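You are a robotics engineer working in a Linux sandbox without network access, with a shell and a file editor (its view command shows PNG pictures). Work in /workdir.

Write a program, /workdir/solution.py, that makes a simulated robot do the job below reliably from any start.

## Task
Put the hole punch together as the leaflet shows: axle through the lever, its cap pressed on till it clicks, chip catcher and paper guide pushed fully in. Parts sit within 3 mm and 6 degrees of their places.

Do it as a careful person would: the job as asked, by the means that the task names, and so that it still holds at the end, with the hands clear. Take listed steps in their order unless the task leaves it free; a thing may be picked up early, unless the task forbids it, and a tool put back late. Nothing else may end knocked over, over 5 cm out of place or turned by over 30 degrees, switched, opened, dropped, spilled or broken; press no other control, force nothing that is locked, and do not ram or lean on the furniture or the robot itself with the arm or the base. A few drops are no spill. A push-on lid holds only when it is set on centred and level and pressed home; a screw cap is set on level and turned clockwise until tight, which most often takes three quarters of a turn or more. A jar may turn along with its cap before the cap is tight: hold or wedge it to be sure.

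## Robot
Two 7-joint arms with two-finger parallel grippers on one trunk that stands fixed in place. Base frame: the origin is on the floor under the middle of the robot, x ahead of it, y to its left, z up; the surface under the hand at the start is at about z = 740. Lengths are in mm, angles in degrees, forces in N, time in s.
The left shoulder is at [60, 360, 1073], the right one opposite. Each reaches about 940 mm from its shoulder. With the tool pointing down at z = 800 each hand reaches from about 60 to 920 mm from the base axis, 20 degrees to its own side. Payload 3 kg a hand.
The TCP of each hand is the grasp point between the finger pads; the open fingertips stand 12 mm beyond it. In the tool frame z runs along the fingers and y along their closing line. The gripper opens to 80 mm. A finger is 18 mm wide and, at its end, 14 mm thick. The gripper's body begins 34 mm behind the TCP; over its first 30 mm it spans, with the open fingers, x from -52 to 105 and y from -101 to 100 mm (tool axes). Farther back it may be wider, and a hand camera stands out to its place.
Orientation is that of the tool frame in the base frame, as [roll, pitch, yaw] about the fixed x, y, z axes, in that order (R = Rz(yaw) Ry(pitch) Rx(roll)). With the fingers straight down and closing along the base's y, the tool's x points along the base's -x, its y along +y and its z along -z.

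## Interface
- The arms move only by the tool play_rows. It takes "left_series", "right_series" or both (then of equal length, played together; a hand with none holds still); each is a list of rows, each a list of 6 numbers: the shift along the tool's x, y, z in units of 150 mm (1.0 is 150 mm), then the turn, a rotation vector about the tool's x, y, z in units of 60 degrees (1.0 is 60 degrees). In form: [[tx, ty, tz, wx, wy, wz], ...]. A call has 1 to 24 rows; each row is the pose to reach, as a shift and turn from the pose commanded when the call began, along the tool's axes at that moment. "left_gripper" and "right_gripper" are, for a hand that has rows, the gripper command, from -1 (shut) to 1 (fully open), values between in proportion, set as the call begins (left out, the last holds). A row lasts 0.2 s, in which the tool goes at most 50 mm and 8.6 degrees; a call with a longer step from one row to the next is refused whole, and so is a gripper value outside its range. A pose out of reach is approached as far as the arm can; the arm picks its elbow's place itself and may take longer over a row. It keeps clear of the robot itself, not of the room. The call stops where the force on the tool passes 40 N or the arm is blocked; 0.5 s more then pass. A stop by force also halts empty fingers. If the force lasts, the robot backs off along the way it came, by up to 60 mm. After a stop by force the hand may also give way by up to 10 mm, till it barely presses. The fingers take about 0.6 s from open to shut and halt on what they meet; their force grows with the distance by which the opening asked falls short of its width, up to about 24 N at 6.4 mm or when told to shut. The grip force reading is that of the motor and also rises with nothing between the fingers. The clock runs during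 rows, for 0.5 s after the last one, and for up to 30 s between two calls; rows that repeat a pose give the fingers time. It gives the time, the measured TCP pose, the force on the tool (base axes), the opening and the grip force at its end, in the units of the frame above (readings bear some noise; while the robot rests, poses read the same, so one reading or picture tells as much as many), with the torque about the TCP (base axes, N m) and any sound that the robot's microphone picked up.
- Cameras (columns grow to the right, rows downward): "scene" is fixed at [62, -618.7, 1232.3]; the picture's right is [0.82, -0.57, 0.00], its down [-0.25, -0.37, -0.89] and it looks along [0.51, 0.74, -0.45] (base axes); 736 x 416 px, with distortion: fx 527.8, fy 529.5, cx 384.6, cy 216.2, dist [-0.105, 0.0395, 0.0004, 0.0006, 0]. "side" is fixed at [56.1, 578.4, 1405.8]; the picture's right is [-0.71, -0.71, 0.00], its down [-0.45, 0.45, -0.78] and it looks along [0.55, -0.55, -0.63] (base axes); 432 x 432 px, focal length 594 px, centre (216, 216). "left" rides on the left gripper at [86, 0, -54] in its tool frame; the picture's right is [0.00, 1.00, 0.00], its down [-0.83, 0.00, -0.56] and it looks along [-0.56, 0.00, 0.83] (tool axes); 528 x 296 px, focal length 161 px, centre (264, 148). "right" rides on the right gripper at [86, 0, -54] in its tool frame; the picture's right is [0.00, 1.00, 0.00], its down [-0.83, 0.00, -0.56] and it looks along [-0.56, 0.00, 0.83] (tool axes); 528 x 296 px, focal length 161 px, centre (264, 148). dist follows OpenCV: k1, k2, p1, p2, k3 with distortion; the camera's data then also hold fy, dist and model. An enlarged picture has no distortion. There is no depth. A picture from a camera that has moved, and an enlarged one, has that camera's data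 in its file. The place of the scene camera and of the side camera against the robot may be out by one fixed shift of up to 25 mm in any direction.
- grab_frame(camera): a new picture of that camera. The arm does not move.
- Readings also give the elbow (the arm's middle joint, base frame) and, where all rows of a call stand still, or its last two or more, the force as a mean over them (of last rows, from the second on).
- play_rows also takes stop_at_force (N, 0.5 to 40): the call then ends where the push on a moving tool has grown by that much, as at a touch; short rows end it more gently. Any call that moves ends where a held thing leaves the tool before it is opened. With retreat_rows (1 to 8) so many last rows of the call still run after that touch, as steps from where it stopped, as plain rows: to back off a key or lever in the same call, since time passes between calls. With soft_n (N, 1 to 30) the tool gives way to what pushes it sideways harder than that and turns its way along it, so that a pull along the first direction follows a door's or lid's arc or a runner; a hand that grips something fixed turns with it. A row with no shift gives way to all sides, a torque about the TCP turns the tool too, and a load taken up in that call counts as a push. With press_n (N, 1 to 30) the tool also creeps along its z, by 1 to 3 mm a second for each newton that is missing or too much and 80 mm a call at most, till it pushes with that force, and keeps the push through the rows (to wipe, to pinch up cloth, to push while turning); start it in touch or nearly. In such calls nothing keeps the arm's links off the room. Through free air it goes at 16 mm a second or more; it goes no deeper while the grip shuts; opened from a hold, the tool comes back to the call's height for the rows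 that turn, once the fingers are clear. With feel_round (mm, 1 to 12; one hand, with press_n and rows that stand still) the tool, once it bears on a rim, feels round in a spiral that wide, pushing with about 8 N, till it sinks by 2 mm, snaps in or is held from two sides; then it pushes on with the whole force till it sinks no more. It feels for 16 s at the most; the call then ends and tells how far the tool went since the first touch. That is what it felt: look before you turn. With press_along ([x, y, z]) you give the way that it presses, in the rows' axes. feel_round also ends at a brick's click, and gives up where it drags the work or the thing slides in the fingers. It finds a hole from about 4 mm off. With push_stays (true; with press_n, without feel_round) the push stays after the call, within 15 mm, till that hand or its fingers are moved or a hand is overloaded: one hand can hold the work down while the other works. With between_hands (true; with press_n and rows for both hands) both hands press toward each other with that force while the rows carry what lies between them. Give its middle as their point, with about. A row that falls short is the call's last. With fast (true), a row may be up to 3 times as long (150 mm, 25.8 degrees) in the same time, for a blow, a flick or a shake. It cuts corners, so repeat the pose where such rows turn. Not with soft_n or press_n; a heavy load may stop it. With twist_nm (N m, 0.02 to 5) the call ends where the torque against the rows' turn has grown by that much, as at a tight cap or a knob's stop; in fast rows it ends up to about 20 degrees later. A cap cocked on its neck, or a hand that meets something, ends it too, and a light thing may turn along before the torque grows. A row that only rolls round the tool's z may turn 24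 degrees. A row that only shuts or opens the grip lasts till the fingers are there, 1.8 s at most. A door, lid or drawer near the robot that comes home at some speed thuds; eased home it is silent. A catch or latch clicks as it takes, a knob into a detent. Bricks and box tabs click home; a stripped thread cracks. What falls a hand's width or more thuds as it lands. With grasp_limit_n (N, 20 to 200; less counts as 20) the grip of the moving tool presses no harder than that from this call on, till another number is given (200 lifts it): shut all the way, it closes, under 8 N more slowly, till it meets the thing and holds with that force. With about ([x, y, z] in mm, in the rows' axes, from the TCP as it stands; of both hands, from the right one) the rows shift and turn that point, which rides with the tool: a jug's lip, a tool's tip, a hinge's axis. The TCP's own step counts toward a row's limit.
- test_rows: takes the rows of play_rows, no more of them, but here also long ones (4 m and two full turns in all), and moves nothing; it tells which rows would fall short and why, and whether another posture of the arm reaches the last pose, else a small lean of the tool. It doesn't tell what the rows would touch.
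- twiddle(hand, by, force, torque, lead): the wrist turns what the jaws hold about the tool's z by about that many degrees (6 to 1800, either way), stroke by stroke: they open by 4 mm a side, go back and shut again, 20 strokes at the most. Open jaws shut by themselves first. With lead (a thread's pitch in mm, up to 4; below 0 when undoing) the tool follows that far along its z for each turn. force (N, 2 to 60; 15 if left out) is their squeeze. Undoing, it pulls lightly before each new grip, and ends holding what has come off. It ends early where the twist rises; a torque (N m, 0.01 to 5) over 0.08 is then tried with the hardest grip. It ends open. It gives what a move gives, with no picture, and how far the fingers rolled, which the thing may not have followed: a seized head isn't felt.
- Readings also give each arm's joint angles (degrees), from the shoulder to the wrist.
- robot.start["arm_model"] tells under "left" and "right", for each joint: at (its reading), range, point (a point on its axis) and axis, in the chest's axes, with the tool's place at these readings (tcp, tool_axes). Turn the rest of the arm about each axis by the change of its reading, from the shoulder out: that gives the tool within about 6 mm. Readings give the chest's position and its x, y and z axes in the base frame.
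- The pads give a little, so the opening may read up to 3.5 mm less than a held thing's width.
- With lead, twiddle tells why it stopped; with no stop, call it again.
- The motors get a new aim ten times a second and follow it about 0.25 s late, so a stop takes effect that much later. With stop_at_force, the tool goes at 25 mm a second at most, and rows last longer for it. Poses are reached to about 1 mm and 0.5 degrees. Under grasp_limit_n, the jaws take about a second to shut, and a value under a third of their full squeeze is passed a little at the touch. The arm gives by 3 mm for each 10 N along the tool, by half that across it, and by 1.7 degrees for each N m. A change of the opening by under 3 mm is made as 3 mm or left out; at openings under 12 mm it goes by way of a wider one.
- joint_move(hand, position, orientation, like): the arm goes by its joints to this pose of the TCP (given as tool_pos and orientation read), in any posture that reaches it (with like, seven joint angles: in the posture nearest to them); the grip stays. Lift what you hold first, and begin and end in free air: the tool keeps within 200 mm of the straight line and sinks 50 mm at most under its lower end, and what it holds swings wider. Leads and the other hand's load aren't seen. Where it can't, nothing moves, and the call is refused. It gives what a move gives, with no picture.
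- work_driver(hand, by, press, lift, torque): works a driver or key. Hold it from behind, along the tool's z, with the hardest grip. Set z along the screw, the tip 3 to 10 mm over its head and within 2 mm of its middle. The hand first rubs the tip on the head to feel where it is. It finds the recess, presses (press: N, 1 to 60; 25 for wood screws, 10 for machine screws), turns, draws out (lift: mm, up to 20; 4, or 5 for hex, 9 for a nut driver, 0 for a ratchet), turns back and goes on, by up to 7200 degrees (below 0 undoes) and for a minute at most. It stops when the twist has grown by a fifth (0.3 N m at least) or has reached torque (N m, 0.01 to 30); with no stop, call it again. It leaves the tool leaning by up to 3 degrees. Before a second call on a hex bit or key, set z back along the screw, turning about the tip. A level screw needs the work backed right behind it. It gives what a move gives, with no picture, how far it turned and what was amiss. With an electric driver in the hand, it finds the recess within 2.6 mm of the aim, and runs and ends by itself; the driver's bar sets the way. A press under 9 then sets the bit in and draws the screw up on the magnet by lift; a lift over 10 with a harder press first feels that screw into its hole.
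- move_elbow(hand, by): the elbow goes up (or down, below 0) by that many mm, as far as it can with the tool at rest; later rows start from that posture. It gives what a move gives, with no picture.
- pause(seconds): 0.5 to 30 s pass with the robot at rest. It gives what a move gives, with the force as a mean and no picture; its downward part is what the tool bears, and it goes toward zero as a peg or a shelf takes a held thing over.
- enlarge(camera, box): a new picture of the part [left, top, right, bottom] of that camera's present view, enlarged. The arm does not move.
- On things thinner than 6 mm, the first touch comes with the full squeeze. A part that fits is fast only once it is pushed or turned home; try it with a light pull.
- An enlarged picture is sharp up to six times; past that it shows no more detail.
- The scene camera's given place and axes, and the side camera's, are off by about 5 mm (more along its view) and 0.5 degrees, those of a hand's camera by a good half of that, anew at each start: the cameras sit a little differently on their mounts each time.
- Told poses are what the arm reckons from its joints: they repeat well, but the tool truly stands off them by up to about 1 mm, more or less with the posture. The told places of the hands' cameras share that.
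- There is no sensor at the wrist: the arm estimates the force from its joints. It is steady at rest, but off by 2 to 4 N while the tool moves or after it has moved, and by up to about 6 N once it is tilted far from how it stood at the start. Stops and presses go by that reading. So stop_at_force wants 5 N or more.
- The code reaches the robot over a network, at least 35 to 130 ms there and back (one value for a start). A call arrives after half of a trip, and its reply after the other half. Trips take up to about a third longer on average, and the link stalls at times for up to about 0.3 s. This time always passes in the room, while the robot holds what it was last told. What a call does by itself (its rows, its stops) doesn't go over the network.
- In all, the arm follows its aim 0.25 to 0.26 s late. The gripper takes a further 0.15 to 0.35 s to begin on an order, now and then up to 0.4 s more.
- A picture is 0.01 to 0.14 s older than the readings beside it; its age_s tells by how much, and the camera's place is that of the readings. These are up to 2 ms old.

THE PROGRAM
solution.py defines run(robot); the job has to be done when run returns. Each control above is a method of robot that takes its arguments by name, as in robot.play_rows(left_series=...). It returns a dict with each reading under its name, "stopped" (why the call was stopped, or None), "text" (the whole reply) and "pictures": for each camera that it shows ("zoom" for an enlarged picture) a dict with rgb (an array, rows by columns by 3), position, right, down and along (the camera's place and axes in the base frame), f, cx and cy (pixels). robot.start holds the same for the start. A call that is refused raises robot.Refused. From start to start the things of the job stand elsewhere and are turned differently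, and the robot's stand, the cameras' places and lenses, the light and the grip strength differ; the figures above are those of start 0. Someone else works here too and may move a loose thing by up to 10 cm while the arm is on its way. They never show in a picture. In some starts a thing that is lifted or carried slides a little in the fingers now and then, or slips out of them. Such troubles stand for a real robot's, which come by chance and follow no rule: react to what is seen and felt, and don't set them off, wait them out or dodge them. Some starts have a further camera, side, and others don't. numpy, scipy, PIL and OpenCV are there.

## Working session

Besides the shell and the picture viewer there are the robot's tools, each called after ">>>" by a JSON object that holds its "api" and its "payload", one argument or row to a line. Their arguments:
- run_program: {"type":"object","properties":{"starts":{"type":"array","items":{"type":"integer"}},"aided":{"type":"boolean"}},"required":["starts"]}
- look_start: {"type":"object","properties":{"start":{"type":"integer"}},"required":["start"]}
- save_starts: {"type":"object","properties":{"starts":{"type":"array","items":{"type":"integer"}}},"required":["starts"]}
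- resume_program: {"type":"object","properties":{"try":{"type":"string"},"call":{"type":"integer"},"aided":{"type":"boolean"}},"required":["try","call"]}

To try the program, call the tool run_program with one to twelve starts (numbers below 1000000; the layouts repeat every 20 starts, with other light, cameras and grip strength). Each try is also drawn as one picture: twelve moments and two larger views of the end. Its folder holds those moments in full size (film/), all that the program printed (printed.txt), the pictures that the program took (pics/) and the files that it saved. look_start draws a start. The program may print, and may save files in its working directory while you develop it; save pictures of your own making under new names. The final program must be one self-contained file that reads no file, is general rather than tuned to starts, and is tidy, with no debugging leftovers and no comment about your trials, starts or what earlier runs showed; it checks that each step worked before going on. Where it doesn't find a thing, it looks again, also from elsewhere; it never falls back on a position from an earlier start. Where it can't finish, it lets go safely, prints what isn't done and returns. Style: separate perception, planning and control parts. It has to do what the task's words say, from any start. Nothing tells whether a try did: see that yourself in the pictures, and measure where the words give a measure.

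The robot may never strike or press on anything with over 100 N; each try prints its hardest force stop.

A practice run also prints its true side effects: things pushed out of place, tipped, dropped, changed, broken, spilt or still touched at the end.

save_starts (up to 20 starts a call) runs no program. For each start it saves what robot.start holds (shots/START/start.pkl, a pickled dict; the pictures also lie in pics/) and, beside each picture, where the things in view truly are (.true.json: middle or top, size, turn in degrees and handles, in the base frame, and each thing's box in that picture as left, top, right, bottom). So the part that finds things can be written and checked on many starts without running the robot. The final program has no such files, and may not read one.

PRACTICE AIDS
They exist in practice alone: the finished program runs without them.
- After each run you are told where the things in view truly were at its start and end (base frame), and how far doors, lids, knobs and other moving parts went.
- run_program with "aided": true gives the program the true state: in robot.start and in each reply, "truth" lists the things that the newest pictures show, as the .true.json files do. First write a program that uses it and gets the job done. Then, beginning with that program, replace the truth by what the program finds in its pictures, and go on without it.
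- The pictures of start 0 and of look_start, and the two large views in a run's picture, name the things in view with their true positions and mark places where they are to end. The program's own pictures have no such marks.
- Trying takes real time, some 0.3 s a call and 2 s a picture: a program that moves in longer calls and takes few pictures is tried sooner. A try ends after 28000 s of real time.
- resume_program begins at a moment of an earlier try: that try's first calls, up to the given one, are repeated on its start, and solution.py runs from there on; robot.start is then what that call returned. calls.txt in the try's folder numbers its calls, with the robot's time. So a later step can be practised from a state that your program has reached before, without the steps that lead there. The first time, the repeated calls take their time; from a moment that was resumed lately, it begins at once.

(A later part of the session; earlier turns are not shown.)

>>> {"api": "run_program", "payload": {
  "starts": [183,199,194,186,197,195,196,198,192,193]
}}

```text
start 183: the program ran to its end; ended at 1655 s after 867 calls; force stops 0; side effects: none; picture: runs/035_start183/film.png
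truly, at the start (base frame, mm): return spring middle [556.0, 13.0, 747.0], turned -90.0 degrees; punch pin middle [561.0, 152.0, 750.0], turned -80.0 degrees; return spring middle [594.0, 74.0, 758.0], turned 41.0 degrees; punch pin middle [538.0, -251.0, 746.0], turned 46.0 degrees; punch lever middle [733.0, 195.0, 760.0], turned -38.0 degrees; lever axle middle [804.0, -192.0, 766.0], turned -180.0 degrees; chip catcher middle [718.0, -376.0, 753.0], turned -25.0 degrees; paper guide middle [553.0, 252.0, 754.0], turned -112.0 degrees; axle cap middle [679.0, -269.0, 761.0], turned 146.0 degrees; punch kit board middle [700.0, -15.0, 754.0], turned -90.0 degrees; punch frame middle [730.0, -15.0, 795.0], turned -90.0 degrees; teal t-shirt middle [662.0, 427.0, 784.0], its own corners (two of the hem, then the upper outer ends) [[670.0, 333.0, 743.0], [644.0, 437.0, 742.0], [791.0, 346.0, 752.0], [603.0, 358.0, 741.0]], the middle of its top edge [694.0, 537.0, 744.0], 12% lying open
truly, at the end (base frame, mm): return spring middle [746.0, 24.0, 803.0], turned 139.0 degrees; punch pin middle [747.0, 24.0, 798.0], turned 33.0 degrees; return spring middle [747.0, -56.0, 803.0], turned -83.0 degrees; punch pin middle [747.0, -56.0, 798.0], turned 139.0 degrees; punch lever middle [725.0, -17.0, 837.0], turned -89.0 degrees; lever axle middle [788.0, -18.0, 826.0], turned -180.0 degrees; chip catcher middle [747.0, -27.0, 765.0], turned -90.0 degrees; paper guide middle [688.0, 26.0, 766.0], turned -90.0 degrees; axle cap middle [787.0, 56.0, 826.0], turned -180.0 degrees; teal t-shirt middle [662.0, 427.0, 783.0], its own corners (two of the hem, then the upper outer ends) [[670.0, 333.0, 743.0], [644.0, 437.0, 742.0], [791.0, 346.0, 752.0], [603.0, 358.0,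 741.0]], the middle of its top edge [694.0, 537.0, 744.0], 12% lying open
truly, parts that move: clipboard clip turns from 0 (shut) to 30 (open) degrees: -0 at the start, -0 to -0 on the way, -0 at the end
Setback: a move was stopped: stopped in row 10 (left hand): the held thing left the tool; the commanded pose is now the measured one.
Setback: the pin does not go in.
Setback: the guide is no longer there.

start 199: the program ran to its end; ended at 1158 s after 585 calls; force stops 0; side effects: none; picture: runs/035_start199/film.png
truly, at the start (base frame, mm): return spring middle [668.0, 183.0, 758.0], turned 9.0 degrees; punch pin middle [759.0, -223.0, 754.0], turned 20.0 degrees; return spring middle [559.0, 72.0, 750.0], turned 170.0 degrees; punch pin middle [718.0, -114.0, 754.0], turned 111.0 degrees; punch lever middle [760.0, 237.0, 771.0], turned -180.0 degrees; lever axle middle [804.0, -141.0, 766.0], turned -180.0 degrees; chip catcher middle [536.0, -272.0, 753.0], turned 148.0 degrees; paper guide middle [592.0, 251.0, 762.0], turned 162.0 degrees; axle cap middle [679.0, -219.0, 761.0], turned 146.0 degrees; punch frame middle [730.0, 35.0, 795.0], turned -90.0 degrees; punch kit board middle [700.0, 35.0, 754.0], turned -90.0 degrees; teal t-shirt middle [662.0, 477.0, 784.0], its own corners (two of the hem, then the upper outer ends) [[670.0, 383.0, 743.0], [644.0, 487.0, 742.0], [791.0, 397.0, 752.0], [603.0, 408.0, 741.0]], the middle of its top edge [694.0, 587.0, 744.0], 12% lying open
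truly, at the end (base frame, mm): return spring middle [749.0, -3.0, 803.0], turned -154.0 degrees; punch pin middle [750.0, -4.0, 798.0], turned 62.0 degrees; return spring middle [747.0, 77.0, 803.0], turned -11.0 degrees; punch pin middle [748.0, 76.0, 798.0], turned 66.0 degrees; punch lever middle [727.0, 36.0, 837.0], turned -89.0 degrees; lever axle middle [790.0, 34.0, 826.0], turned -179.0 degrees; chip catcher middle [749.0, 25.0, 765.0], turned -89.0 degrees; paper guide middle [689.0, 77.0, 766.0], turned -89.0 degrees; axle cap middle [789.0, 108.0, 826.0], turned -179.0 degrees; teal t-shirt middle [662.0, 477.0, 784.0], its own corners (two of the hem, then the upper outer ends) [[670.0, 383.0, 743.0], [644.0, 487.0, 742.0], [791.0, 397.0, 752.0], [603.0, 408.0, 741.0]], the middle of its top edge [694.0, 587.0, 744.0], 12% lying open

start 194: the program ran to its end; ended at 1241 s after 629 calls; force stops 0; side effects: none; picture: runs/035_start194/film.png
truly, at the start (base frame, mm): return spring middle [547.0, 285.0, 758.0], turned -74.0 degrees; punch pin middle [500.0, 115.0, 772.0], turned -90.0 degrees; return spring middle [515.0, 206.0, 758.0], turned 39.0 degrees; punch pin middle [585.0, -87.0, 754.0], turned -80.0 degrees; punch lever middle [660.0, 336.0, 771.0], turned -180.0 degrees; lever axle middle [704.0, -42.0, 766.0], turned -180.0 degrees; chip catcher middle [564.0, -225.0, 753.0], turned 81.0 degrees; paper guide middle [486.0, 413.0, 762.0], turned -172.0 degrees; axle cap middle [579.0, -119.0, 761.0], turned 146.0 degrees; teal t-shirt middle [562.0, 577.0, 784.0], its own corners (two of the hem, then the upper outer ends) [[570.0, 483.0, 743.0], [544.0, 587.0, 742.0], [691.0, 496.0, 752.0], [503.0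, 508.0, 741.0]], the middle of its top edge [594.0, 687.0, 744.0], 12% lying open; punch frame middle [630.0, 135.0, 795.0], turned -90.0 degrees; punch kit board middle [600.0, 135.0, 754.0], turned -90.0 degrees; hole punch leaflet middle [911.0, 181.0, 873.0], turned -87.0 degrees
truly, at the end (base frame, mm): return spring middle [648.0, 96.0, 803.0], turned -129.0 degrees; punch pin middle [647.0, 96.0, 798.0], turned -161.0 degrees; return spring middle [647.0, 176.0, 803.0], turned 62.0 degrees; punch pin middle [647.0, 176.0, 798.0], turned 43.0 degrees; punch lever middle [625.0, 135.0, 837.0], turned -89.0 degrees; lever axle middle [689.0, 134.0, 826.0], turned -179.0 degrees; chip catcher middle [647.0, 124.0, 765.0], turned -89.0 degrees; paper guide middle [588.0, 177.0, 766.0], turned -89.0 degrees; axle cap middle [687.0, 208.0, 826.0], turned -179.0 degrees; teal t-shirt middle [562.0, 577.0, 784.0], its own corners (two of the hem, then the upper outer ends) [[570.0, 483.0, 743.0], [544.0, 587.0, 742.0], [691.0, 496.0, 752.0], [503.0, 508.0, 741.0]], the middle of its top edge [594.0, 687.0, 744.0], 12% lying open

start 186: the program ran to its end; ended at 1260 s after 644 calls; force stops 0; side effects: none; picture: runs/035_start186/film.png
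truly, at the start (base frame, mm): return spring middle [797.0, 128.0, 747.0], turned 92.0 degrees; punch pin middle [515.0, 218.0, 751.0], turned 161.0 degrees; return spring middle [509.0, 153.0, 750.0], turned -175.0 degrees; punch pin middle [545.0, -154.0, 752.0], turned 129.0 degrees; punch lever middle [710.0, 337.0, 771.0], turned -180.0 degrees; lever axle middle [754.0, -41.0, 766.0], turned -180.0 degrees; chip catcher middle [465.0, 92.0, 753.0], turned -86.0 degrees; paper guide middle [522.0, 388.0, 762.0], turned -151.0 degrees; axle cap middle [629.0, -119.0, 761.0], turned 146.0 degrees; teal t-shirt middle [612.0, 577.0, 784.0], its own corners (two of the hem, then the upper outer ends) [[620.0, 483.0, 743.0], [594.0, 587.0, 742.0], [741.0, 497.0, 752.0], [553.0, 508.0, 741.0]], the middle of its top edge [644.0, 687.0, 744.0], 12% lying open; punch frame middle [680.0, 135.0, 795.0], turned -90.0 degrees; punch kit board middle [650.0, 135.0, 754.0], turned -90.0 degrees
truly, at the end (base frame, mm): return spring middle [697.0, 177.0, 803.0], turned -39.0 degrees; punch pin middle [699.0, 97.0, 798.0], turned -72.0 degrees; return spring middle [698.0, 97.0, 803.0], turned -156.0 degrees; punch pin middle [697.0, 177.0, 798.0], turned 133.0 degrees; punch lever middle [676.0, 136.0, 837.0], turned -88.0 degrees; lever axle middle [739.0, 136.0, 826.0], turned -179.0 degrees; chip catcher middle [698.0, 126.0, 765.0], turned -89.0 degrees; paper guide middle [638.0, 178.0, 766.0], turned -88.0 degrees; axle cap middle [737.0, 209.0, 826.0], turned -179.0 degrees; teal t-shirt middle [612.0, 577.0, 783.0], its own corners (two of the hem, then the upper outer ends) [[620.0, 483.0, 743.0], [594.0, 587.0, 742.0], [741.0, 497.0, 752.0], [553.0, 508.0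, 741.0]], the middle of its top edge [644.0, 687.0, 744.0], 12% lying open

start 197: the program ran to its end; ended at 1217 s after 621 calls; force stops 0; side effects: none; picture: runs/035_start197/film.png
truly, at the start (base frame, mm): return spring middle [527.0, 93.0, 758.0], turned 101.0 degrees; punch pin middle [480.0, 104.0, 754.0], turned 40.0 degrees; return spring middle [500.0, 63.0, 758.0], turned -90.0 degrees; punch pin middle [515.0, -207.0, 754.0], turned 53.0 degrees; punch lever middle [665.0, 208.0, 771.0], turned 29.0 degrees; lever axle middle [704.0, -141.0, 766.0], turned -180.0 degrees; chip catcher middle [540.0, -88.0, 761.0], turned -165.0 degrees; paper guide middle [470.0, 235.0, 762.0], turned -43.0 degrees; axle cap middle [579.0, -219.0, 761.0], turned 146.0 degrees; punch frame middle [630.0, 35.0, 795.0], turned -90.0 degrees; punch kit board middle [600.0, 35.0, 754.0], turned -90.0 degrees; teal t-shirt middle [562.0, 477.0, 784.0], its own corners (two of the hem, then the upper outer ends) [[570.0, 383.0, 743.0], [544.0, 487.0, 742.0], [691.0, 397.0, 752.0], [503.0, 408.0, 741.0]], the middle of its top edge [594.0, 587.0, 744.0], 12% lying open; hole punch leaflet middle [910.0, 97.0, 873.0], turned -88.0 degrees
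truly, at the end (base frame, mm): return spring middle [646.0, 78.0, 803.0], turned -150.0 degrees; punch pin middle [647.0, -1.0, 798.0], turned 136.0 degrees; return spring middle [647.0, -2.0, 803.0], turned 127.0 degrees; punch pin middle [647.0, 78.0, 798.0], turned 66.0 degrees; punch lever middle [625.0, 38.0, 837.0], turned -90.0 degrees; lever axle middle [688.0, 36.0, 826.0], turned -180.0 degrees; chip catcher middle [647.0, 27.0, 765.0], turned -90.0 degrees; paper guide middle [589.0, 80.0, 766.0], turned -90.0 degrees; axle cap middle [688.0, 109.0, 826.0], turned 180.0 degrees; teal t-shirt middle [562.0, 477.0, 784.0], its own corners (two of the hem, then the upper outer ends) [[570.0, 383.0, 743.0], [544.0, 487.0, 742.0], [691.0, 397.0, 752.0], [503.0, 408.0, 741.0]], the middle of its top edge [594.0, 587.0, 744.0], 12% lying open
Setback: the spring is no longer there.

start 195: the program ran to its end; ended at 2367 s after 1214 calls; force stops 0; side effects: none; picture: runs/035_start195/film.png
truly, at the start (base frame, mm): return spring middle [608.0, 272.0, 758.0], turned -78.0 degrees; punch pin middle [648.0, 219.0, 756.0], turned -158.0 degrees; return spring middle [541.0, 245.0, 758.0], turned 83.0 degrees; punch pin middle [617.0, -209.0, 746.0], turned 175.0 degrees; punch lever middle [643.0, 380.0, 760.0], turned 92.0 degrees; lever axle middle [704.0, -42.0, 766.0], turned -180.0 degrees; chip catcher middle [430.0, 3.0, 758.0], turned -31.0 degrees; paper guide middle [453.0, 337.0, 760.0], turned 58.0 degrees; axle cap middle [579.0, -119.0, 761.0], turned 146.0 degrees; teal t-shirt middle [562.0, 577.0, 784.0], its own corners (two of the hem, then the upper outer ends) [[570.0, 483.0, 743.0], [544.0, 587.0,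 742.0], [691.0, 496.0, 752.0], [503.0, 508.0, 741.0]], the middle of its top edge [594.0, 687.0, 744.0], 12% lying open; punch frame middle [630.0, 135.0, 795.0], turned -90.0 degrees; punch kit board middle [600.0, 135.0, 754.0], turned -90.0 degrees
truly, at the end (base frame, mm): return spring middle [650.0, 97.0, 803.0], turned 113.0 degrees; punch pin middle [650.0, 97.0, 798.0], turned 36.0 degrees; return spring middle [648.0, 177.0, 803.0], turned 49.0 degrees; punch pin middle [648.0, 177.0, 798.0], turned 62.0 degrees; punch lever middle [628.0, 137.0, 837.0], turned -89.0 degrees; lever axle middle [692.0, 135.0, 826.0], turned 1.0 degrees; chip catcher middle [650.0, 126.0, 765.0], turned -89.0 degrees; paper guide middle [480.0, 321.0, 755.0], turned -158.0 degrees; axle cap middle [691.0, 209.0, 826.0], turned 1.0 degrees; teal t-shirt middle [562.0, 577.0, 784.0], its own corners (two of the hem, then the upper outer ends) [[570.0, 483.0, 743.0], [544.0, 587.0, 742.0], [691.0, 496.0, 752.0], [503.0, 508.0, 741.0]], the middle of its top edge [594.0, 687.0, 744.0], 12% lying open
truly, parts that move: clipboard clip turns from 0 (shut) to 30 (open) degrees: -0 at the start, -0 to -0 on the way, -0 at the end
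Setback: the pin does not go in.
Setback: a move was stopped: stopped in row 4 (left hand): the held thing left the tool; the commanded pose is now the measured one.
Setback: a move was stopped: stopped in row 22 (left hand): the held thing left the tool; the commanded pose is now the measured one.
Setback: the fingers do not get down to the guide.
Setback: the guide cannot be gripped.
Setback: no guide is to be found.
Setback: the fingers do not get down to the guide.
Setback: the guide cannot be gripped.
Setback: no guide is to be found.
Not done: guide

start 196: the program ran to its end; ended at 1151 s after 579 calls; force stops 0; side effects: none; picture: runs/035_start196/film.png
truly, at the start (base frame, mm): return spring middle [577.0, 119.0, 758.0], turned 161.0 degrees; punch pin middle [567.0, 159.0, 754.0], turned 93.0 degrees; return spring middle [615.0, 165.0, 758.0], turned -81.0 degrees; punch pin middle [661.0, -149.0, 754.0], turned 128.0 degrees; punch lever middle [718.0, 218.0, 771.0], turned -21.0 degrees; lever axle middle [754.0, -141.0, 766.0], turned -180.0 degrees; chip catcher middle [533.0, -277.0, 758.0], turned 146.0 degrees; paper guide middle [533.0, 299.0, 762.0], turned 103.0 degrees; axle cap middle [629.0, -219.0, 761.0], turned 146.0 degrees; punch frame middle [680.0, 35.0, 795.0], turned -90.0 degrees; teal t-shirt middle [612.0, 477.0, 784.0], its own corners (two of the hem, then the upper outer ends) [[620.0, 383.0, 743.0], [594.0, 487.0, 742.0], [741.0, 397.0, 752.0], [553.0, 408.0, 741.0]], the middle of its top edge [644.0, 587.0, 744.0], 12% lying open; punch kit board middle [650.0, 35.0, 754.0], turned -90.0 degrees
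truly, at the end (base frame, mm): return spring middle [698.0, -2.0, 803.0], turned -39.0 degrees; punch pin middle [698.0, -2.0, 798.0], turned 117.0 degrees; return spring middle [697.0, 77.0, 803.0], turned -110.0 degrees; punch pin middle [697.0, 78.0, 798.0], turned 65.0 degrees; punch lever middle [676.0, 37.0, 837.0], turned -89.0 degrees; lever axle middle [739.0, 35.0, 826.0], turned -179.0 degrees; chip catcher middle [698.0, 26.0, 765.0], turned -90.0 degrees; paper guide middle [639.0, 79.0, 766.0], turned -90.0 degrees; axle cap middle [738.0, 109.0, 826.0], turned -179.0 degrees; teal t-shirt middle [612.0, 477.0, 784.0], its own corners (two of the hem, then the upper outer ends) [[620.0, 383.0, 743.0], [594.0, 487.0, 742.0], [741.0, 397.0, 752.0], [553.0, 408.0, 741.0]], the middle of its top edge [644.0, 587.0, 744.0], 12% lying open

start 198: the program ran to its end; ended at 1478 s after 740 calls; force stops 0; side effects: none; picture: runs/035_start198/film.png
truly, at the start (base frame, mm): return spring middle [601.0, 115.0, 758.0], turned -173.0 degrees; punch pin middle [694.0, 76.0, 754.0], turned 171.0 degrees; return spring middle [776.0, -3.0, 758.0], turned 75.0 degrees; punch pin middle [496.0, -186.0, 746.0], turned -61.0 degrees; punch lever middle [685.0, 235.0, 760.0], turned -93.0 degrees; lever axle middle [754.0, -192.0, 766.0], turned -180.0 degrees; chip catcher middle [419.0, -69.0, 753.0], turned -71.0 degrees; paper guide middle [504.0, 271.0, 762.0], turned -171.0 degrees; axle cap middle [629.0, -269.0, 761.0], turned 146.0 degrees; punch kit board middle [650.0, -15.0, 754.0], turned -90.0 degrees; punch frame middle [680.0, -15.0, 795.0], turned -90.0 degrees; teal t-shirt middle [612.0, 427.0, 784.0], its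 own corners (two of the hem, then the upper outer ends) [[620.0, 333.0, 743.0], [594.0, 437.0, 742.0], [741.0, 346.0, 752.0], [553.0, 358.0, 741.0]], the middle of its top edge [644.0, 537.0, 744.0], 12% lying open
truly, at the end (base frame, mm): return spring middle [687.0, 24.0, 803.0], turned 25.0 degrees; punch pin middle [687.0, 25.0, 798.0], turned 120.0 degrees; return spring middle [688.0, -55.0, 803.0], turned 70.0 degrees; punch pin middle [687.0, -55.0, 798.0], turned 107.0 degrees; punch lever middle [666.0, -16.0, 837.0], turned -89.0 degrees; lever axle middle [729.0, -18.0, 826.0], turned -180.0 degrees; chip catcher middle [688.0, -27.0, 765.0], turned -90.0 degrees; paper guide middle [628.0, 26.0, 766.0], turned -90.0 degrees; axle cap middle [728.0, 56.0, 826.0], turned -180.0 degrees; teal t-shirt middle [612.0, 427.0, 784.0], its own corners (two of the hem, then the upper outer ends) [[620.0, 333.0, 743.0], [594.0, 437.0, 742.0], [741.0, 346.0, 752.0], [553.0, 358.0, 741.0]], the middle of its top edge [644.0, 537.0, 744.0], 12% lying open
Setback: the guide is no longer there.

start 192: the program ran to its end; ended at 1179 s after 604 calls; force stops 0; side effects: none; picture: runs/035_start192/film.png
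truly, at the start (base frame, mm): return spring middle [454.0, -61.0, 747.0], turned 86.0 degrees; punch pin middle [454.0, -101.0, 751.0], turned 88.0 degrees; return spring middle [472.0, -13.0, 758.0], turned 89.0 degrees; punch pin middle [460.0, -359.0, 746.0], turned 24.0 degrees; punch lever middle [632.0, 104.0, 771.0], turned 68.0 degrees; lever axle middle [704.0, -242.0, 766.0], turned -180.0 degrees; chip catcher middle [380.0, -196.0, 753.0], turned -89.0 degrees; paper guide middle [446.0, 123.0, 759.0], turned -58.0 degrees; axle cap middle [579.0, -319.0, 761.0], turned 146.0 degrees; punch frame middle [630.0, -65.0, 795.0], turned -90.0 degrees; punch kit board middle [600.0, -65.0, 754.0], turned -90.0 degrees; teal t-shirt middle [562.0, 377.0, 784.0], its own corners (two of the hem, then the upper outer ends) [[570.0, 283.0, 743.0], [544.0, 387.0, 742.0], [691.0, 296.0, 752.0], [503.0, 308.0, 741.0]], the middle of its top edge [594.0, 487.0, 744.0], 12% lying open
truly, at the end (base frame, mm): return spring middle [646.0, -103.0, 803.0], turned -5.0 degrees; punch pin middle [647.0, -103.0, 798.0], turned 134.0 degrees; return spring middle [648.0, -23.0, 803.0], turned -71.0 degrees; punch pin middle [648.0, -24.0, 798.0], turned 59.0 degrees; punch lever middle [625.0, -63.0, 837.0], turned -91.0 degrees; lever axle middle [688.0, -66.0, 826.0], turned 179.0 degrees; chip catcher middle [647.0, -75.0, 765.0], turned -91.0 degrees; paper guide middle [589.0, -20.0, 766.0], turned -91.0 degrees; axle cap middle [689.0, 8.0, 826.0], turned 179.0 degrees; teal t-shirt middle [562.0, 377.0, 784.0], its own corners (two of the hem, then the upper outer ends) [[570.0, 283.0, 743.0], [544.0, 387.0, 742.0], [691.0, 296.0, 752.0], [503.0, 308.0,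 741.0]], the middle of its top edge [594.0, 487.0, 744.0], 12% lying open

start 193: the program ran to its end; ended at 1479 s after 760 calls; force stops 0; side effects: none; picture: runs/035_start193/film.png
truly, at the start (base frame, mm): return spring middle [551.0, 56.0, 747.0], turned -92.0 degrees; punch pin middle [569.0, 109.0, 751.0], turned -93.0 degrees; return spring middle [600.0, 94.0, 758.0], turned -118.0 degrees; punch pin middle [644.0, -149.0, 754.0], turned -57.0 degrees; punch lever middle [774.0, 226.0, 761.0], turned -28.0 degrees; lever axle middle [804.0, -141.0, 766.0], turned -180.0 degrees; chip catcher middle [536.0, -206.0, 758.0], turned -161.0 degrees; paper guide middle [560.0, 255.0, 760.0], turned -108.0 degrees; axle cap middle [679.0, -219.0, 761.0], turned 146.0 degrees; teal t-shirt middle [662.0, 477.0, 784.0], its own corners (two of the hem, then the upper outer ends) [[670.0, 383.0, 743.0], [644.0, 487.0, 742.0], [791.0, 397.0, 752.0], [603.0, 408.0, 741.0]], the middle of its top edge [694.0, 587.0, 744.0], 12% lying open; punch frame middle [730.0, 35.0, 795.0], turned -90.0 degrees; punch kit board middle [700.0, 35.0, 754.0], turned -90.0 degrees
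truly, at the end (base frame, mm): return spring middle [747.0, 78.0, 803.0], turned -38.0 degrees; punch pin middle [748.0, 77.0, 798.0], turned 35.0 degrees; return spring middle [749.0, -2.0, 803.0], turned -27.0 degrees; punch pin middle [749.0, -2.0, 798.0], turned 115.0 degrees; punch lever middle [727.0, 37.0, 837.0], turned -89.0 degrees; lever axle middle [791.0, 36.0, 826.0], turned -179.0 degrees; chip catcher middle [749.0, 26.0, 765.0], turned -89.0 degrees; paper guide middle [690.0, 79.0, 766.0], turned -90.0 degrees; axle cap middle [790.0, 110.0, 826.0], turned -179.0 degrees; teal t-shirt middle [662.0, 477.0, 784.0], its own corners (two of the hem, then the upper outer ends) [[670.0, 383.0, 743.0], [644.0, 487.0, 742.0], [791.0, 397.0, 752.0], [603.0, 408.0, 741.0]], the middle of its top edge [694.0, 587.0, 744.0], 12% lying open
Setback: the spring is no longer there.
Setback: the pin does not go in.
```

```bash
cd /workdir/dev; ls /workdir | head -30; wc -l src/*.py
```

```text
dev
dump.py
pics
runs
shots
solution.py
start0
   107 src/00_geometry.py
   150 src/10_shapes.py
   170 src/12_parts.py
   390 src/20_edges.py
    58 src/21_camera.py
   124 src/22_scene.py
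   351 src/24_search.py
    85 src/30_kinematics.py
    90 src/32_clearance.py
   274 src/34_grasps.py
   122 src/36_routes.py
   167 src/40_arm.py
   185 src/50_cell.py
   402 src/60_job.py
  2675 total
```

```bash
cd /workdir/dev; cat tf; ls /workdir/tries 2>/dev/null | tail -12; ls /workdir/*/ | head -30
```

```text
#!/bin/bash
# tf RUN [from] [to] : filtered trace
grep -v "face\|slid\|]   share \|reach left\|'by': 300\|   angles\|  elbow\|mount" /workdir/runs/$1*/trace.txt | awk -F'[[|]' -v a=${2:-0} -v b=${3:-99999} '$2+0>=a && $2+0<=b || $2==""' | sed 's/  */ /g; s/\[ /[/g; s/ \]/]/g' | cut -c1-${W:-190}
/workdir/dev/:
base0.py
build.py
cam.py
cmp.py
dbg.py
dimfit.py
ed.py
goodsprings.pkl
ld.py
lib.py
mk.py
mkdata.py
mock.py
mont.py
p1.py
p2.py
parts_dev.py
rs.py
scene22.pkl
scene23.pkl
scene25.pkl
scene26.pkl
scene32.pkl
scene34.pkl
scene35.pkl
scene36.pkl
scene37.pkl
scene38.pkl
show.py
```

```bash
cd /workdir/dev; cat src/60_job.py
```

```text
# ======================================================================================================================
# The job
# ======================================================================================================================

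STEPS = ("spring", "pin", "lever", "axle", "cap", "catcher", "guide")
ON_BOARD, SLIDING = (3, 3, 1.2, 0.15, 0.15, 1), (0.6, 0.6, 0.4, 0.05, 0.05, 0.3)
GIVE = 0.55
HOME = 1.8
SETBACKS = 14
PECKS = [(0, 0, 0), (0, 0, 1.8), (0, 0, -1.8), (1.6, 0, 0), (-1.6, 0, 0)]


class Assembly(Cell):
    """Picks the parts up and fits them. `frame` is the frame as the last close pictures showed it."""

    def __init__(self, robot):
        super().__init__(robot)
        self.frame = self.carried = self.last_sight = self.watcher = None
        self.last_seen, self.sightings = np.zeros(3), []

    # ---- Taking and leaving

    def pick(self, thing, plan):
        """Grips a part and lifts it, unless a last look shows it to lie the other way round."""
        arm, scene = plan.arm, self.scene
        self.park(arm.other)
        target = plan.origin @ plan.grasp
        up = unit(Z - target[:3, 1] * target[2, 1])
        arm.jaws(plan.width + SLACK + 1)
        self.travel(arm, shifted(target, 35 * up))
        view = self.picture(arm, cube(apply(thing.pose, thing.shape.corners), 6))
        body = Body(thing.shape, plan.origin, (1.5, 1.5, 0.05, 0.2, 0.2, 2))
        if body.outline(view).lengths.sum() > 30:
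            body.search([view], (5, 5, 0, 0, 0, 0), np.ones(6), 1, 0.2)
            if body.share(refine([view], [body], (1.5, 1, 0.7), view.station)) < 0.12:
                raise Setback(f"the {thing.kind} is no longer there")
        thing.pose = right_way_round([view], body.pose, body.pose) if thing.kind == "cap" else body.pose
        if thing.pose is not body.pose:
            return
        target = body.pose @ plan.grasp
        arm.line(shifted(target, 20 * up))
        stopped = arm.reach(target, 5, stop_at_force=8)
        if gap(arm.tool, target)[0] > 2.5:
            if stopped:
                tips = fingers_shape(round(arm.opening)).skin(1.5)
                scene.bumps = np.vstack([scene.bumps, apply(arm.tool, tips[tips[:, 2] > 11])])
            else:
                arm.shunned.append(target)
            raise Setback(f"the fingers do not get down to the {thing.kind}")
        grip = inverse(shifted(target, (arm.tool - target)[:3, 3])) @ body.pose
        grip[1, 3] = inverse(plan.grasp)[1, 3]
        arm.jaws(0)
        if not plan.narrowest < arm.opening < plan.width + 2:
            arm.jaws(plan.width + SLACK)
            raise Setback(f"the {thing.kind} is not gripped")
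        scene.things.remove(thing)
        scene.forgive()
        arm.load, self.carried = Body(thing.shape, grip, IN_HAND, arm.hand), (thing, plan)
        self.last_sight, self.sightings = self.picture(arm, cube(apply(arm.tool @ grip, thing.shape.corners), 15)), []
        if arm.shift(30 * Z, 8):
            raise Setback(f"the {thing.kind} did not come up")

    def let_go(self):
        thing, plan = self.carried
        arm = plan.arm
        thing.pose = arm.tool @ arm.load.pose
        self.scene.things.append(thing)
        self.carried = arm.load = arm.way_out = None
        arm.jaws(plan.width + SLACK - 2)
        arm.shift(40 * Z, 10)

    def put_down(self, target):
        arm = self.carried[1].arm
        self.travel(arm, shifted(target, 20 * Z))
        arm.line(shifted(target, 0.3 * Z), 3, stop_at_force=6)
        self.let_go()

    def make_room(self, thing):
        """Slides the frame away from a part that lies too close to it to be gripped."""
        drag = plan_drag(self.scene, self.arms, thing)
        if drag is None:
            self.scene.dismiss(thing)
            raise Setback(f"the {thing.kind} cannot be gripped")
        arm, tool, shift = drag
        self.park(arm.other)
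        arm.jaws(WALL_OPENING)
        self.travel(arm, shifted(tool, 40 * Z))
        arm.way_out = arm.tool
        if arm.reach(tool, 5, stop_at_force=8):
            raise Setback("the fingers do not get down to the frame")
        arm.jaws(0)
        arm.shift(shift, 3, stop_at_force=14)
        arm.jaws(WALL_OPENING)
        self.scene.move_frame(shifted(self.scene.frame, (arm.tool - tool)[:3, 3]))
        arm.way_out = shifted(arm.tool, 40 * Z)

    # ---- Fitting

    def track_frame(self, views, trusted, again=False):
        """Fits the frame to close pictures, and returns them with their cameras corrected."""
        self.frame = Body(SHAPES["frame"], *((self.frame.pose, SLIDING) if again else (self.scene.frame, ON_BOARD)))
        self.frame.search(views, (14, 14, 0, 0, 0, 4.5), np.full(6, 1.5), 1.5, 0.5 if again else 0.05)
        views = refine(views if again else register(views, self.frame, trusted), [self.frame], (3, 2, 1.2), trusted)
        if self.frame.share(views) < 0.22:
            raise Setback("the frame is not where it was")
        before = [place for _, place in self.scene.solids()]
        self.scene.move_frame(self.frame.pose)
        for view in views:
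            view.blockers = [item for item in view.blockers if not any(item[1] is old for old in before)] + self.scene.solids()
        return views

    def measure(self, arm, views, again=False):
        """Fits the frame and the part in the hand to pictures of both, of which the first is that hand's own.

        When it is done again, the other hand has not moved since, and its camera's pose is known from the last time.
        """
        for view in views:
            if again and view.station is not arm.station:
                view.camera = self.watcher
        views = self.track_frame(views, arm.station, again)
        (thing, plan), load, expected, fits = self.carried, arm.load, arm.load.pose, []
        slid = load.has_slid(self.last_sight, views[0])
        earlier, frame = [] if slid else self.sightings, self.frame.pose
        for slip in (0.02 if again else 0.4, 1, 2.5)[:2 + slid]:
            for load.pose, load.spreads in grip_guesses(thing.kind, load, expected, views, slip, not again):
                self.frame.pose = frame
                corrected = refine(views, [self.frame, load], (2, 1.5, 1, 0.7, 0.5), arm.station)
                borne_out, length = load.support(corrected)
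                merit = (borne_out + 0.35 * length * load.share(earlier)) / (1 + 0.1 * slip)
                merit -= (slip >= 1) * (20 if again or not slid else 3)
                fits.append((merit, borne_out / length, load.pose, self.frame.pose, corrected))
        _, share, load.pose, self.frame.pose, views = max(fits, key=lambda fit: fit[0])
        self.last_sight, self.watcher = views[0], views[-1].camera
        self.sightings = earlier if again and not slid else views
        if slid and share < 0.13 and not again:
            load.pose = expected
            raise Setback(f"the {thing.kind} is not in the hand as it should be")
        if slid and pad_insets(apply(load.pose, plan.contact)).max() < 1.5:
            raise Setback(f"the {thing.kind} is about to slip out of the fingers")

    def tool_on(self, place, like=None):
        """The tool pose that holds the carried part at a pose on the frame."""
        thing, plan = self.carried
        return tool_for(thing.kind, plan.arm.load.pose, self.frame.pose @ place, plan.arm.tool if like is None else like)

    def tool_at(self, distance, like=None):
        """The tool pose that holds the carried part at a distance from home."""
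        return self.tool_on(self.carried[1].seat.before(distance), like)

    def line_up(self):
        """Takes the carried part through the stages of its seat with both cameras on it; tells whether it went in."""
        thing, plan = self.carried
        arm, helper, seat = plan.arm, plan.arm.other, plan.seat
        self.frame = Body(SHAPES["frame"], self.scene.frame, ON_BOARD)
        focus = apply(self.frame.pose, seat.mouth(helper.side))

        def pictures(camera):
            held = apply(arm.tool @ arm.load.pose, thing.shape.corners)
            if thing.kind in ("spring", "pin"):
                zones = [np.vstack([held, cube(focus, 32)])]
            elif camera is arm:
                zones = [np.vstack([held, cube(focus, 50)])]
            else:
                zones = [np.vstack([held, cube([focus, apply(self.frame.pose, 30 * Z)], 45)]), cube(focus, 28)]
            return [self.picture(camera, zone) for zone in zones]

        self.travel(arm, self.tool_at(seat.stages[0], plan.goal @ plan.grasp))
        views = pictures(arm)
        subjects = [(self.frame.shape, self.frame.pose, 35), (thing.shape, arm.tool @ arm.load.pose, 65)]
        for _ in self.tour(helper, focus, subjects, 190, [views[0].camera[:3, 3]], self.frame.pose[:3, :3] @ seat.way):
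            views += pictures(helper)
        self.measure(arm, views)
        last = self.tool_at(plan.short)
        if gap(arm.load.pose, inverse(plan.grasp))[1] > 8 and np.isinf(Terrain(self.scene).hand_costs(last, plan.width + 6)[0]):
            raise Setback(f"the {thing.kind} has slid in the fingers")
        arm.way_out = self.tool_at(seat.stages[0])
        for stage, nearer in zip(seat.stages, seat.stages[1:]):
            arm.reach(self.tool_at(stage))
            for place in seat.path(stage, nearer):
                if arm.reach(self.tool_on(place), 4, stop_at_force=8) and gap(arm.tool, self.tool_at(nearer))[0] > 2:
                    return False
            self.measure(arm, pictures(arm) + pictures(helper), again=True)
            if seat.offsets(inverse(self.frame.pose) @ arm.tool @ arm.load.pose)[0] > nearer + 3:
                return False
        return self.feed_in() if seat.brace else True

    def feed_in(self):
        """Slides the carried part into the frame while the other hand holds against it; tells whether it went in.

        If its tip meets the wall, it is tried a little higher, lower and to the sides.
        """
        plan = self.carried[1]
        arm, seat, grip = plan.arm, plan.seat, plan.arm.load.pose
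        force = 6 if self.carried[0].kind == "axle" else 12
        arm.reach(self.tool_at(seat.stages[-1]))
        self.brace(arm.other, seat, self.tool_at(plan.short))
        for offset in PECKS:
            arm.load.pose = with_tip_moved(grip, arm.tool[:3, :3].T @ self.frame.pose[:3, :3] @ offset)
            start = self.tool_at(seat.stages[-1])
            arm.reach(start)
            stopped = arm.line(self.tool_at(seat.stages[-1] - 22), 1, stop_at_force=force)
            if not stopped or gap(arm.tool, start)[0] > 19:
                return True
            arm.line(start)
        arm.load.pose = grip
        return False

    def insert(self):
        """Takes the carried part to its seat and lets it go there."""
        thing, plan = self.carried
        arm, seat = plan.arm, plan.seat
        if not any(self.line_up() for _ in range(3)):
            raise Setback(f"the {thing.kind} does not go in")
        if plan.short:
            arm.line(self.tool_at(plan.short), 5, stop_at_force=15)
        elif seat.brace:
            thing.clicked = self.push(arm, self.tool_at(0), seat)
        self.let_go()
        thing.seat, thing.short = seat, max(seat.offsets(inverse(self.frame.pose) @ thing.pose)[0], 0)
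        self.scene.move_frame(self.frame.pose)

    def touch(self, arm, point, direction, opening, short, without=(), other_goal=None):
        """Brings the fingertips to a distance from where they would bear on an upright face, and returns that pose."""
        other = arm.other
        goals = np.array([other.tool, other.tool if other_goal is None else other_goal])
        other_balls = other.kinematics.balls(other.kinematics.solve(goals, other.angles)[0])
        target = plan_touch(arm, Terrain(self.scene, without), point, direction, opening, other_balls)
        if target is None:
            raise Setback("there is no room for the fingers")
        arm.withdraw()
        arm.jaws(opening)
        self.travel(arm, shifted(target, -(short + 10) * direction))
        arm.way_out = arm.tool
        arm.reach(shifted(target, -short * direction), 3, stop_at_force=8)
        return target

    def brace(self, arm, seat, other_goal=None):
        point, opening = seat.brace
        against = -self.frame.pose[:3, :3] @ seat.way
        self.touch(arm, apply(self.frame.pose, point), against, opening, 0.5, other_goal=other_goal)

    def push(self, arm, home, seat):
        """Pushes toward the tool pose at which a part is home, and on against the other hand; tells whether it clicked."""
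        way = self.frame.pose[:3, :3] @ seat.way
        arm.line(shifted(home, -6 * way), 8, stop_at_force=17)
        clicked, give = arm.clicked(), GIVE * seat.force * way
        return arm.press((home - arm.tool)[:3, 3] + give, -give, seat.force) or clicked

    def press_home(self, thing):
        """Pushes a part that sticks out of the frame with the fingertips, while the other hand holds against it."""
        seat = thing.seat
        arm = next(arm for arm in self.arms if arm.hand in seat.hands)
        end = apply(self.frame.pose @ seat.pose, GRIPS[thing.kind][0][0][:3, 3] * (0, 1, 1) + thing.shape.corners[:, 0].max() * X)
        self.park(arm)
        self.brace(arm.other, seat)
        home = self.touch(arm, end, self.frame.pose[:3, :3] @ seat.way, 0, max(thing.short, 0) + 3, [thing])
        thing.clicked = self.push(arm, home, seat) or thing.clicked
        thing.short = 0.0
        for hand in (arm, arm.other):
            hand.withdraw()

    def examine(self, thing, least_share=0.22, looks=2):
        """Looks whether a fitted part is on its seat and how far from home; if it is not, it counts as loose."""
        scene, seat, eyes = self.scene, thing.seat, []
        depths = np.arange(-1, 2) if thing.kind == "spring" else np.arange(-6, max(seat.stages[:3][-1], thing.short + 10))
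        for _ in range(looks):
            end = apply(thing.pose, GRIPS[thing.kind][0][0][:3, 3])
            arm = self.nearer_arm(end)
            mouth = apply(scene.frame, seat.mouth(arm.side))
            subjects = [(thing.shape, thing.pose, 50), (SHAPES["frame"], scene.frame, 50)]
            zone = np.vstack([cube(mouth, 40), cube(end, 25)])
            views = self.two_views(arm, (mouth + end) / 2, subjects, zone, 190, eyes)
            views = self.track_frame(views, views[0].station)
            body = Body(thing.shape, self.frame.pose @ seat.pose, (1, 1, 1, 1.5, 1.5, 1.5))
            body.choose(views, np.array([self.frame.pose @ seat.before(depth) for depth in depths]), 1.2,
                        np.exp(-0.2 * np.minimum(np.abs(depths - thing.short) / 5, 1)))
            thing.share = body.share(refine(views, [body], (2, 1.5, 1, 0.7), views[0].station))
            short, aside = seat.offsets(inverse(self.frame.pose) @ body.pose)
            if thing.share > least_share and aside < 3 and (seat.brace or thing.kind == "spring" or abs(short) < 2.8):
                thing.short = short if seat.brace else 0.0
                thing.pose = self.frame.pose @ seat.before(thing.short)
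                return
            eyes = [view.camera[:3, 3] for view in views]
        thing.seat, thing.pose = None, body.pose
        raise Setback(f"the {thing.kind} is not on its seat")

    def secure(self, thing):
        """Checks a fitted part, and presses it home if it is to be pushed and is not."""
        self.examine(thing)
        for presses in range(3):
            silent = thing.kind == "cap" and not thing.clicked and not presses
            if not thing.seat.brace or (thing.short < HOME and not silent):
                return
            self.press_home(thing)
            self.examine(thing)
        if thing.short >= HOME:
            raise Setback(f"the {thing.kind} does not go home")

    def fell_into_place(self, kind):
        """Looks whether a part that was lost sits on a free seat."""
        for seat in self.scene.free_seats(kind):
            thing = Thing(kind, self.scene.frame @ seat.pose)
            thing.seat = seat
            self.scene.things.append(thing)
            try:
                self.examine(thing, 0.3, 1)
            except Setback:
                self.scene.things.remove(thing)
            else:
                self.secure(thing)
                return True
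        return False

    def locate(self, kind):
        """A loose part of this kind, seen from close by, or None if it turns out to be on its seat."""
        thing = self.confirm(kind)
        if thing is None:
            self.survey()
            thing = self.confirm(kind)
        if thing is None and self.fell_into_place(kind):
            return None
        for spot in hiding_places(self.scene, self.last_seen):
            if thing is None:
                self.search_at(spot, kind)
                thing = self.confirm(kind)
        if thing is None:
            self.scene.forgive()
            raise Setback(f"no {kind} is to be found")
        return thing

    def fit(self, kind):
        """Takes a part one leg of its way: to its seat, or to a place where it can be gripped better."""
        thing = self.locate(kind)
        if thing is None:
            return
        self.last_seen = thing.middle
        plan = plan_transfer(self.scene, self.arms, thing, self.scene.free_seats(kind))
        if plan is None:
            self.make_room(thing)
            return
        self.pick(thing, plan)
        if self.carried and plan.seat:
            self.insert()
            self.secure(thing)
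        elif self.carried:
            self.put_down(plan_rest(self.scene, plan.arm, kind) if plan.goal is None else plan.goal @ plan.grasp)

    # ---- The whole job

    def clear_hands(self):
        """Puts down what is carried and takes both hands away."""
        if self.carried:
            thing, plan = self.carried
            if plan.arm.opening < plan.narrowest:
                self.carried = plan.arm.load = None
                self.last_seen = plan.arm.tool[:3, 3]
            plan.arm.withdraw()
            self.park(plan.arm.other)
            if self.carried:
                self.put_down(plan_rest(self.scene, plan.arm, thing.kind))
        for arm in sorted(self.arms, key=lambda arm: -arm.tool[2, 3]):
            self.park(arm)

    def missing(self):
        return [kind for kind in STEPS for _ in range(KIT[kind] - len(self.scene.fitted(kind)))]

    def work(self):
        """Takes stock, checks the parts that nothing holds in yet, and fits the rest."""
        if self.scene.board is not None:
            self.clear_hands()
        self.survey()
        step = STEPS.index((self.missing() or STEPS[-1:])[0])
        for kind in STEPS[max(step - 1, 0):step + 1]:
            for thing in self.scene.fitted(kind):
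                self.secure(thing)
        for _ in range(3 * len(self.missing())):
            if self.missing():
                self.fit(self.missing()[0])
        self.clear_hands()

    def give_up(self):
        """Lets go of everything as safely as can be, and tells what is left to do."""
        for _ in range(3 * (self.scene.board is not None)):
            with contextlib.suppress(Setback):
                self.clear_hands()
        short = [thing.kind for thing in self.scene.things if thing.seat and thing.seat.brace and thing.short >= HOME]
        print("Not done:", ", ".join(short + self.missing()) or "the last check")


def run(robot):
    assembly = Assembly(robot)
    for _ in range(SETBACKS):
        try:
            assembly.work()
        except Setback as setback:
            print(f"Setback: {setback}.")
        else:
            if not assembly.missing():
                return
    assembly.give_up()
```

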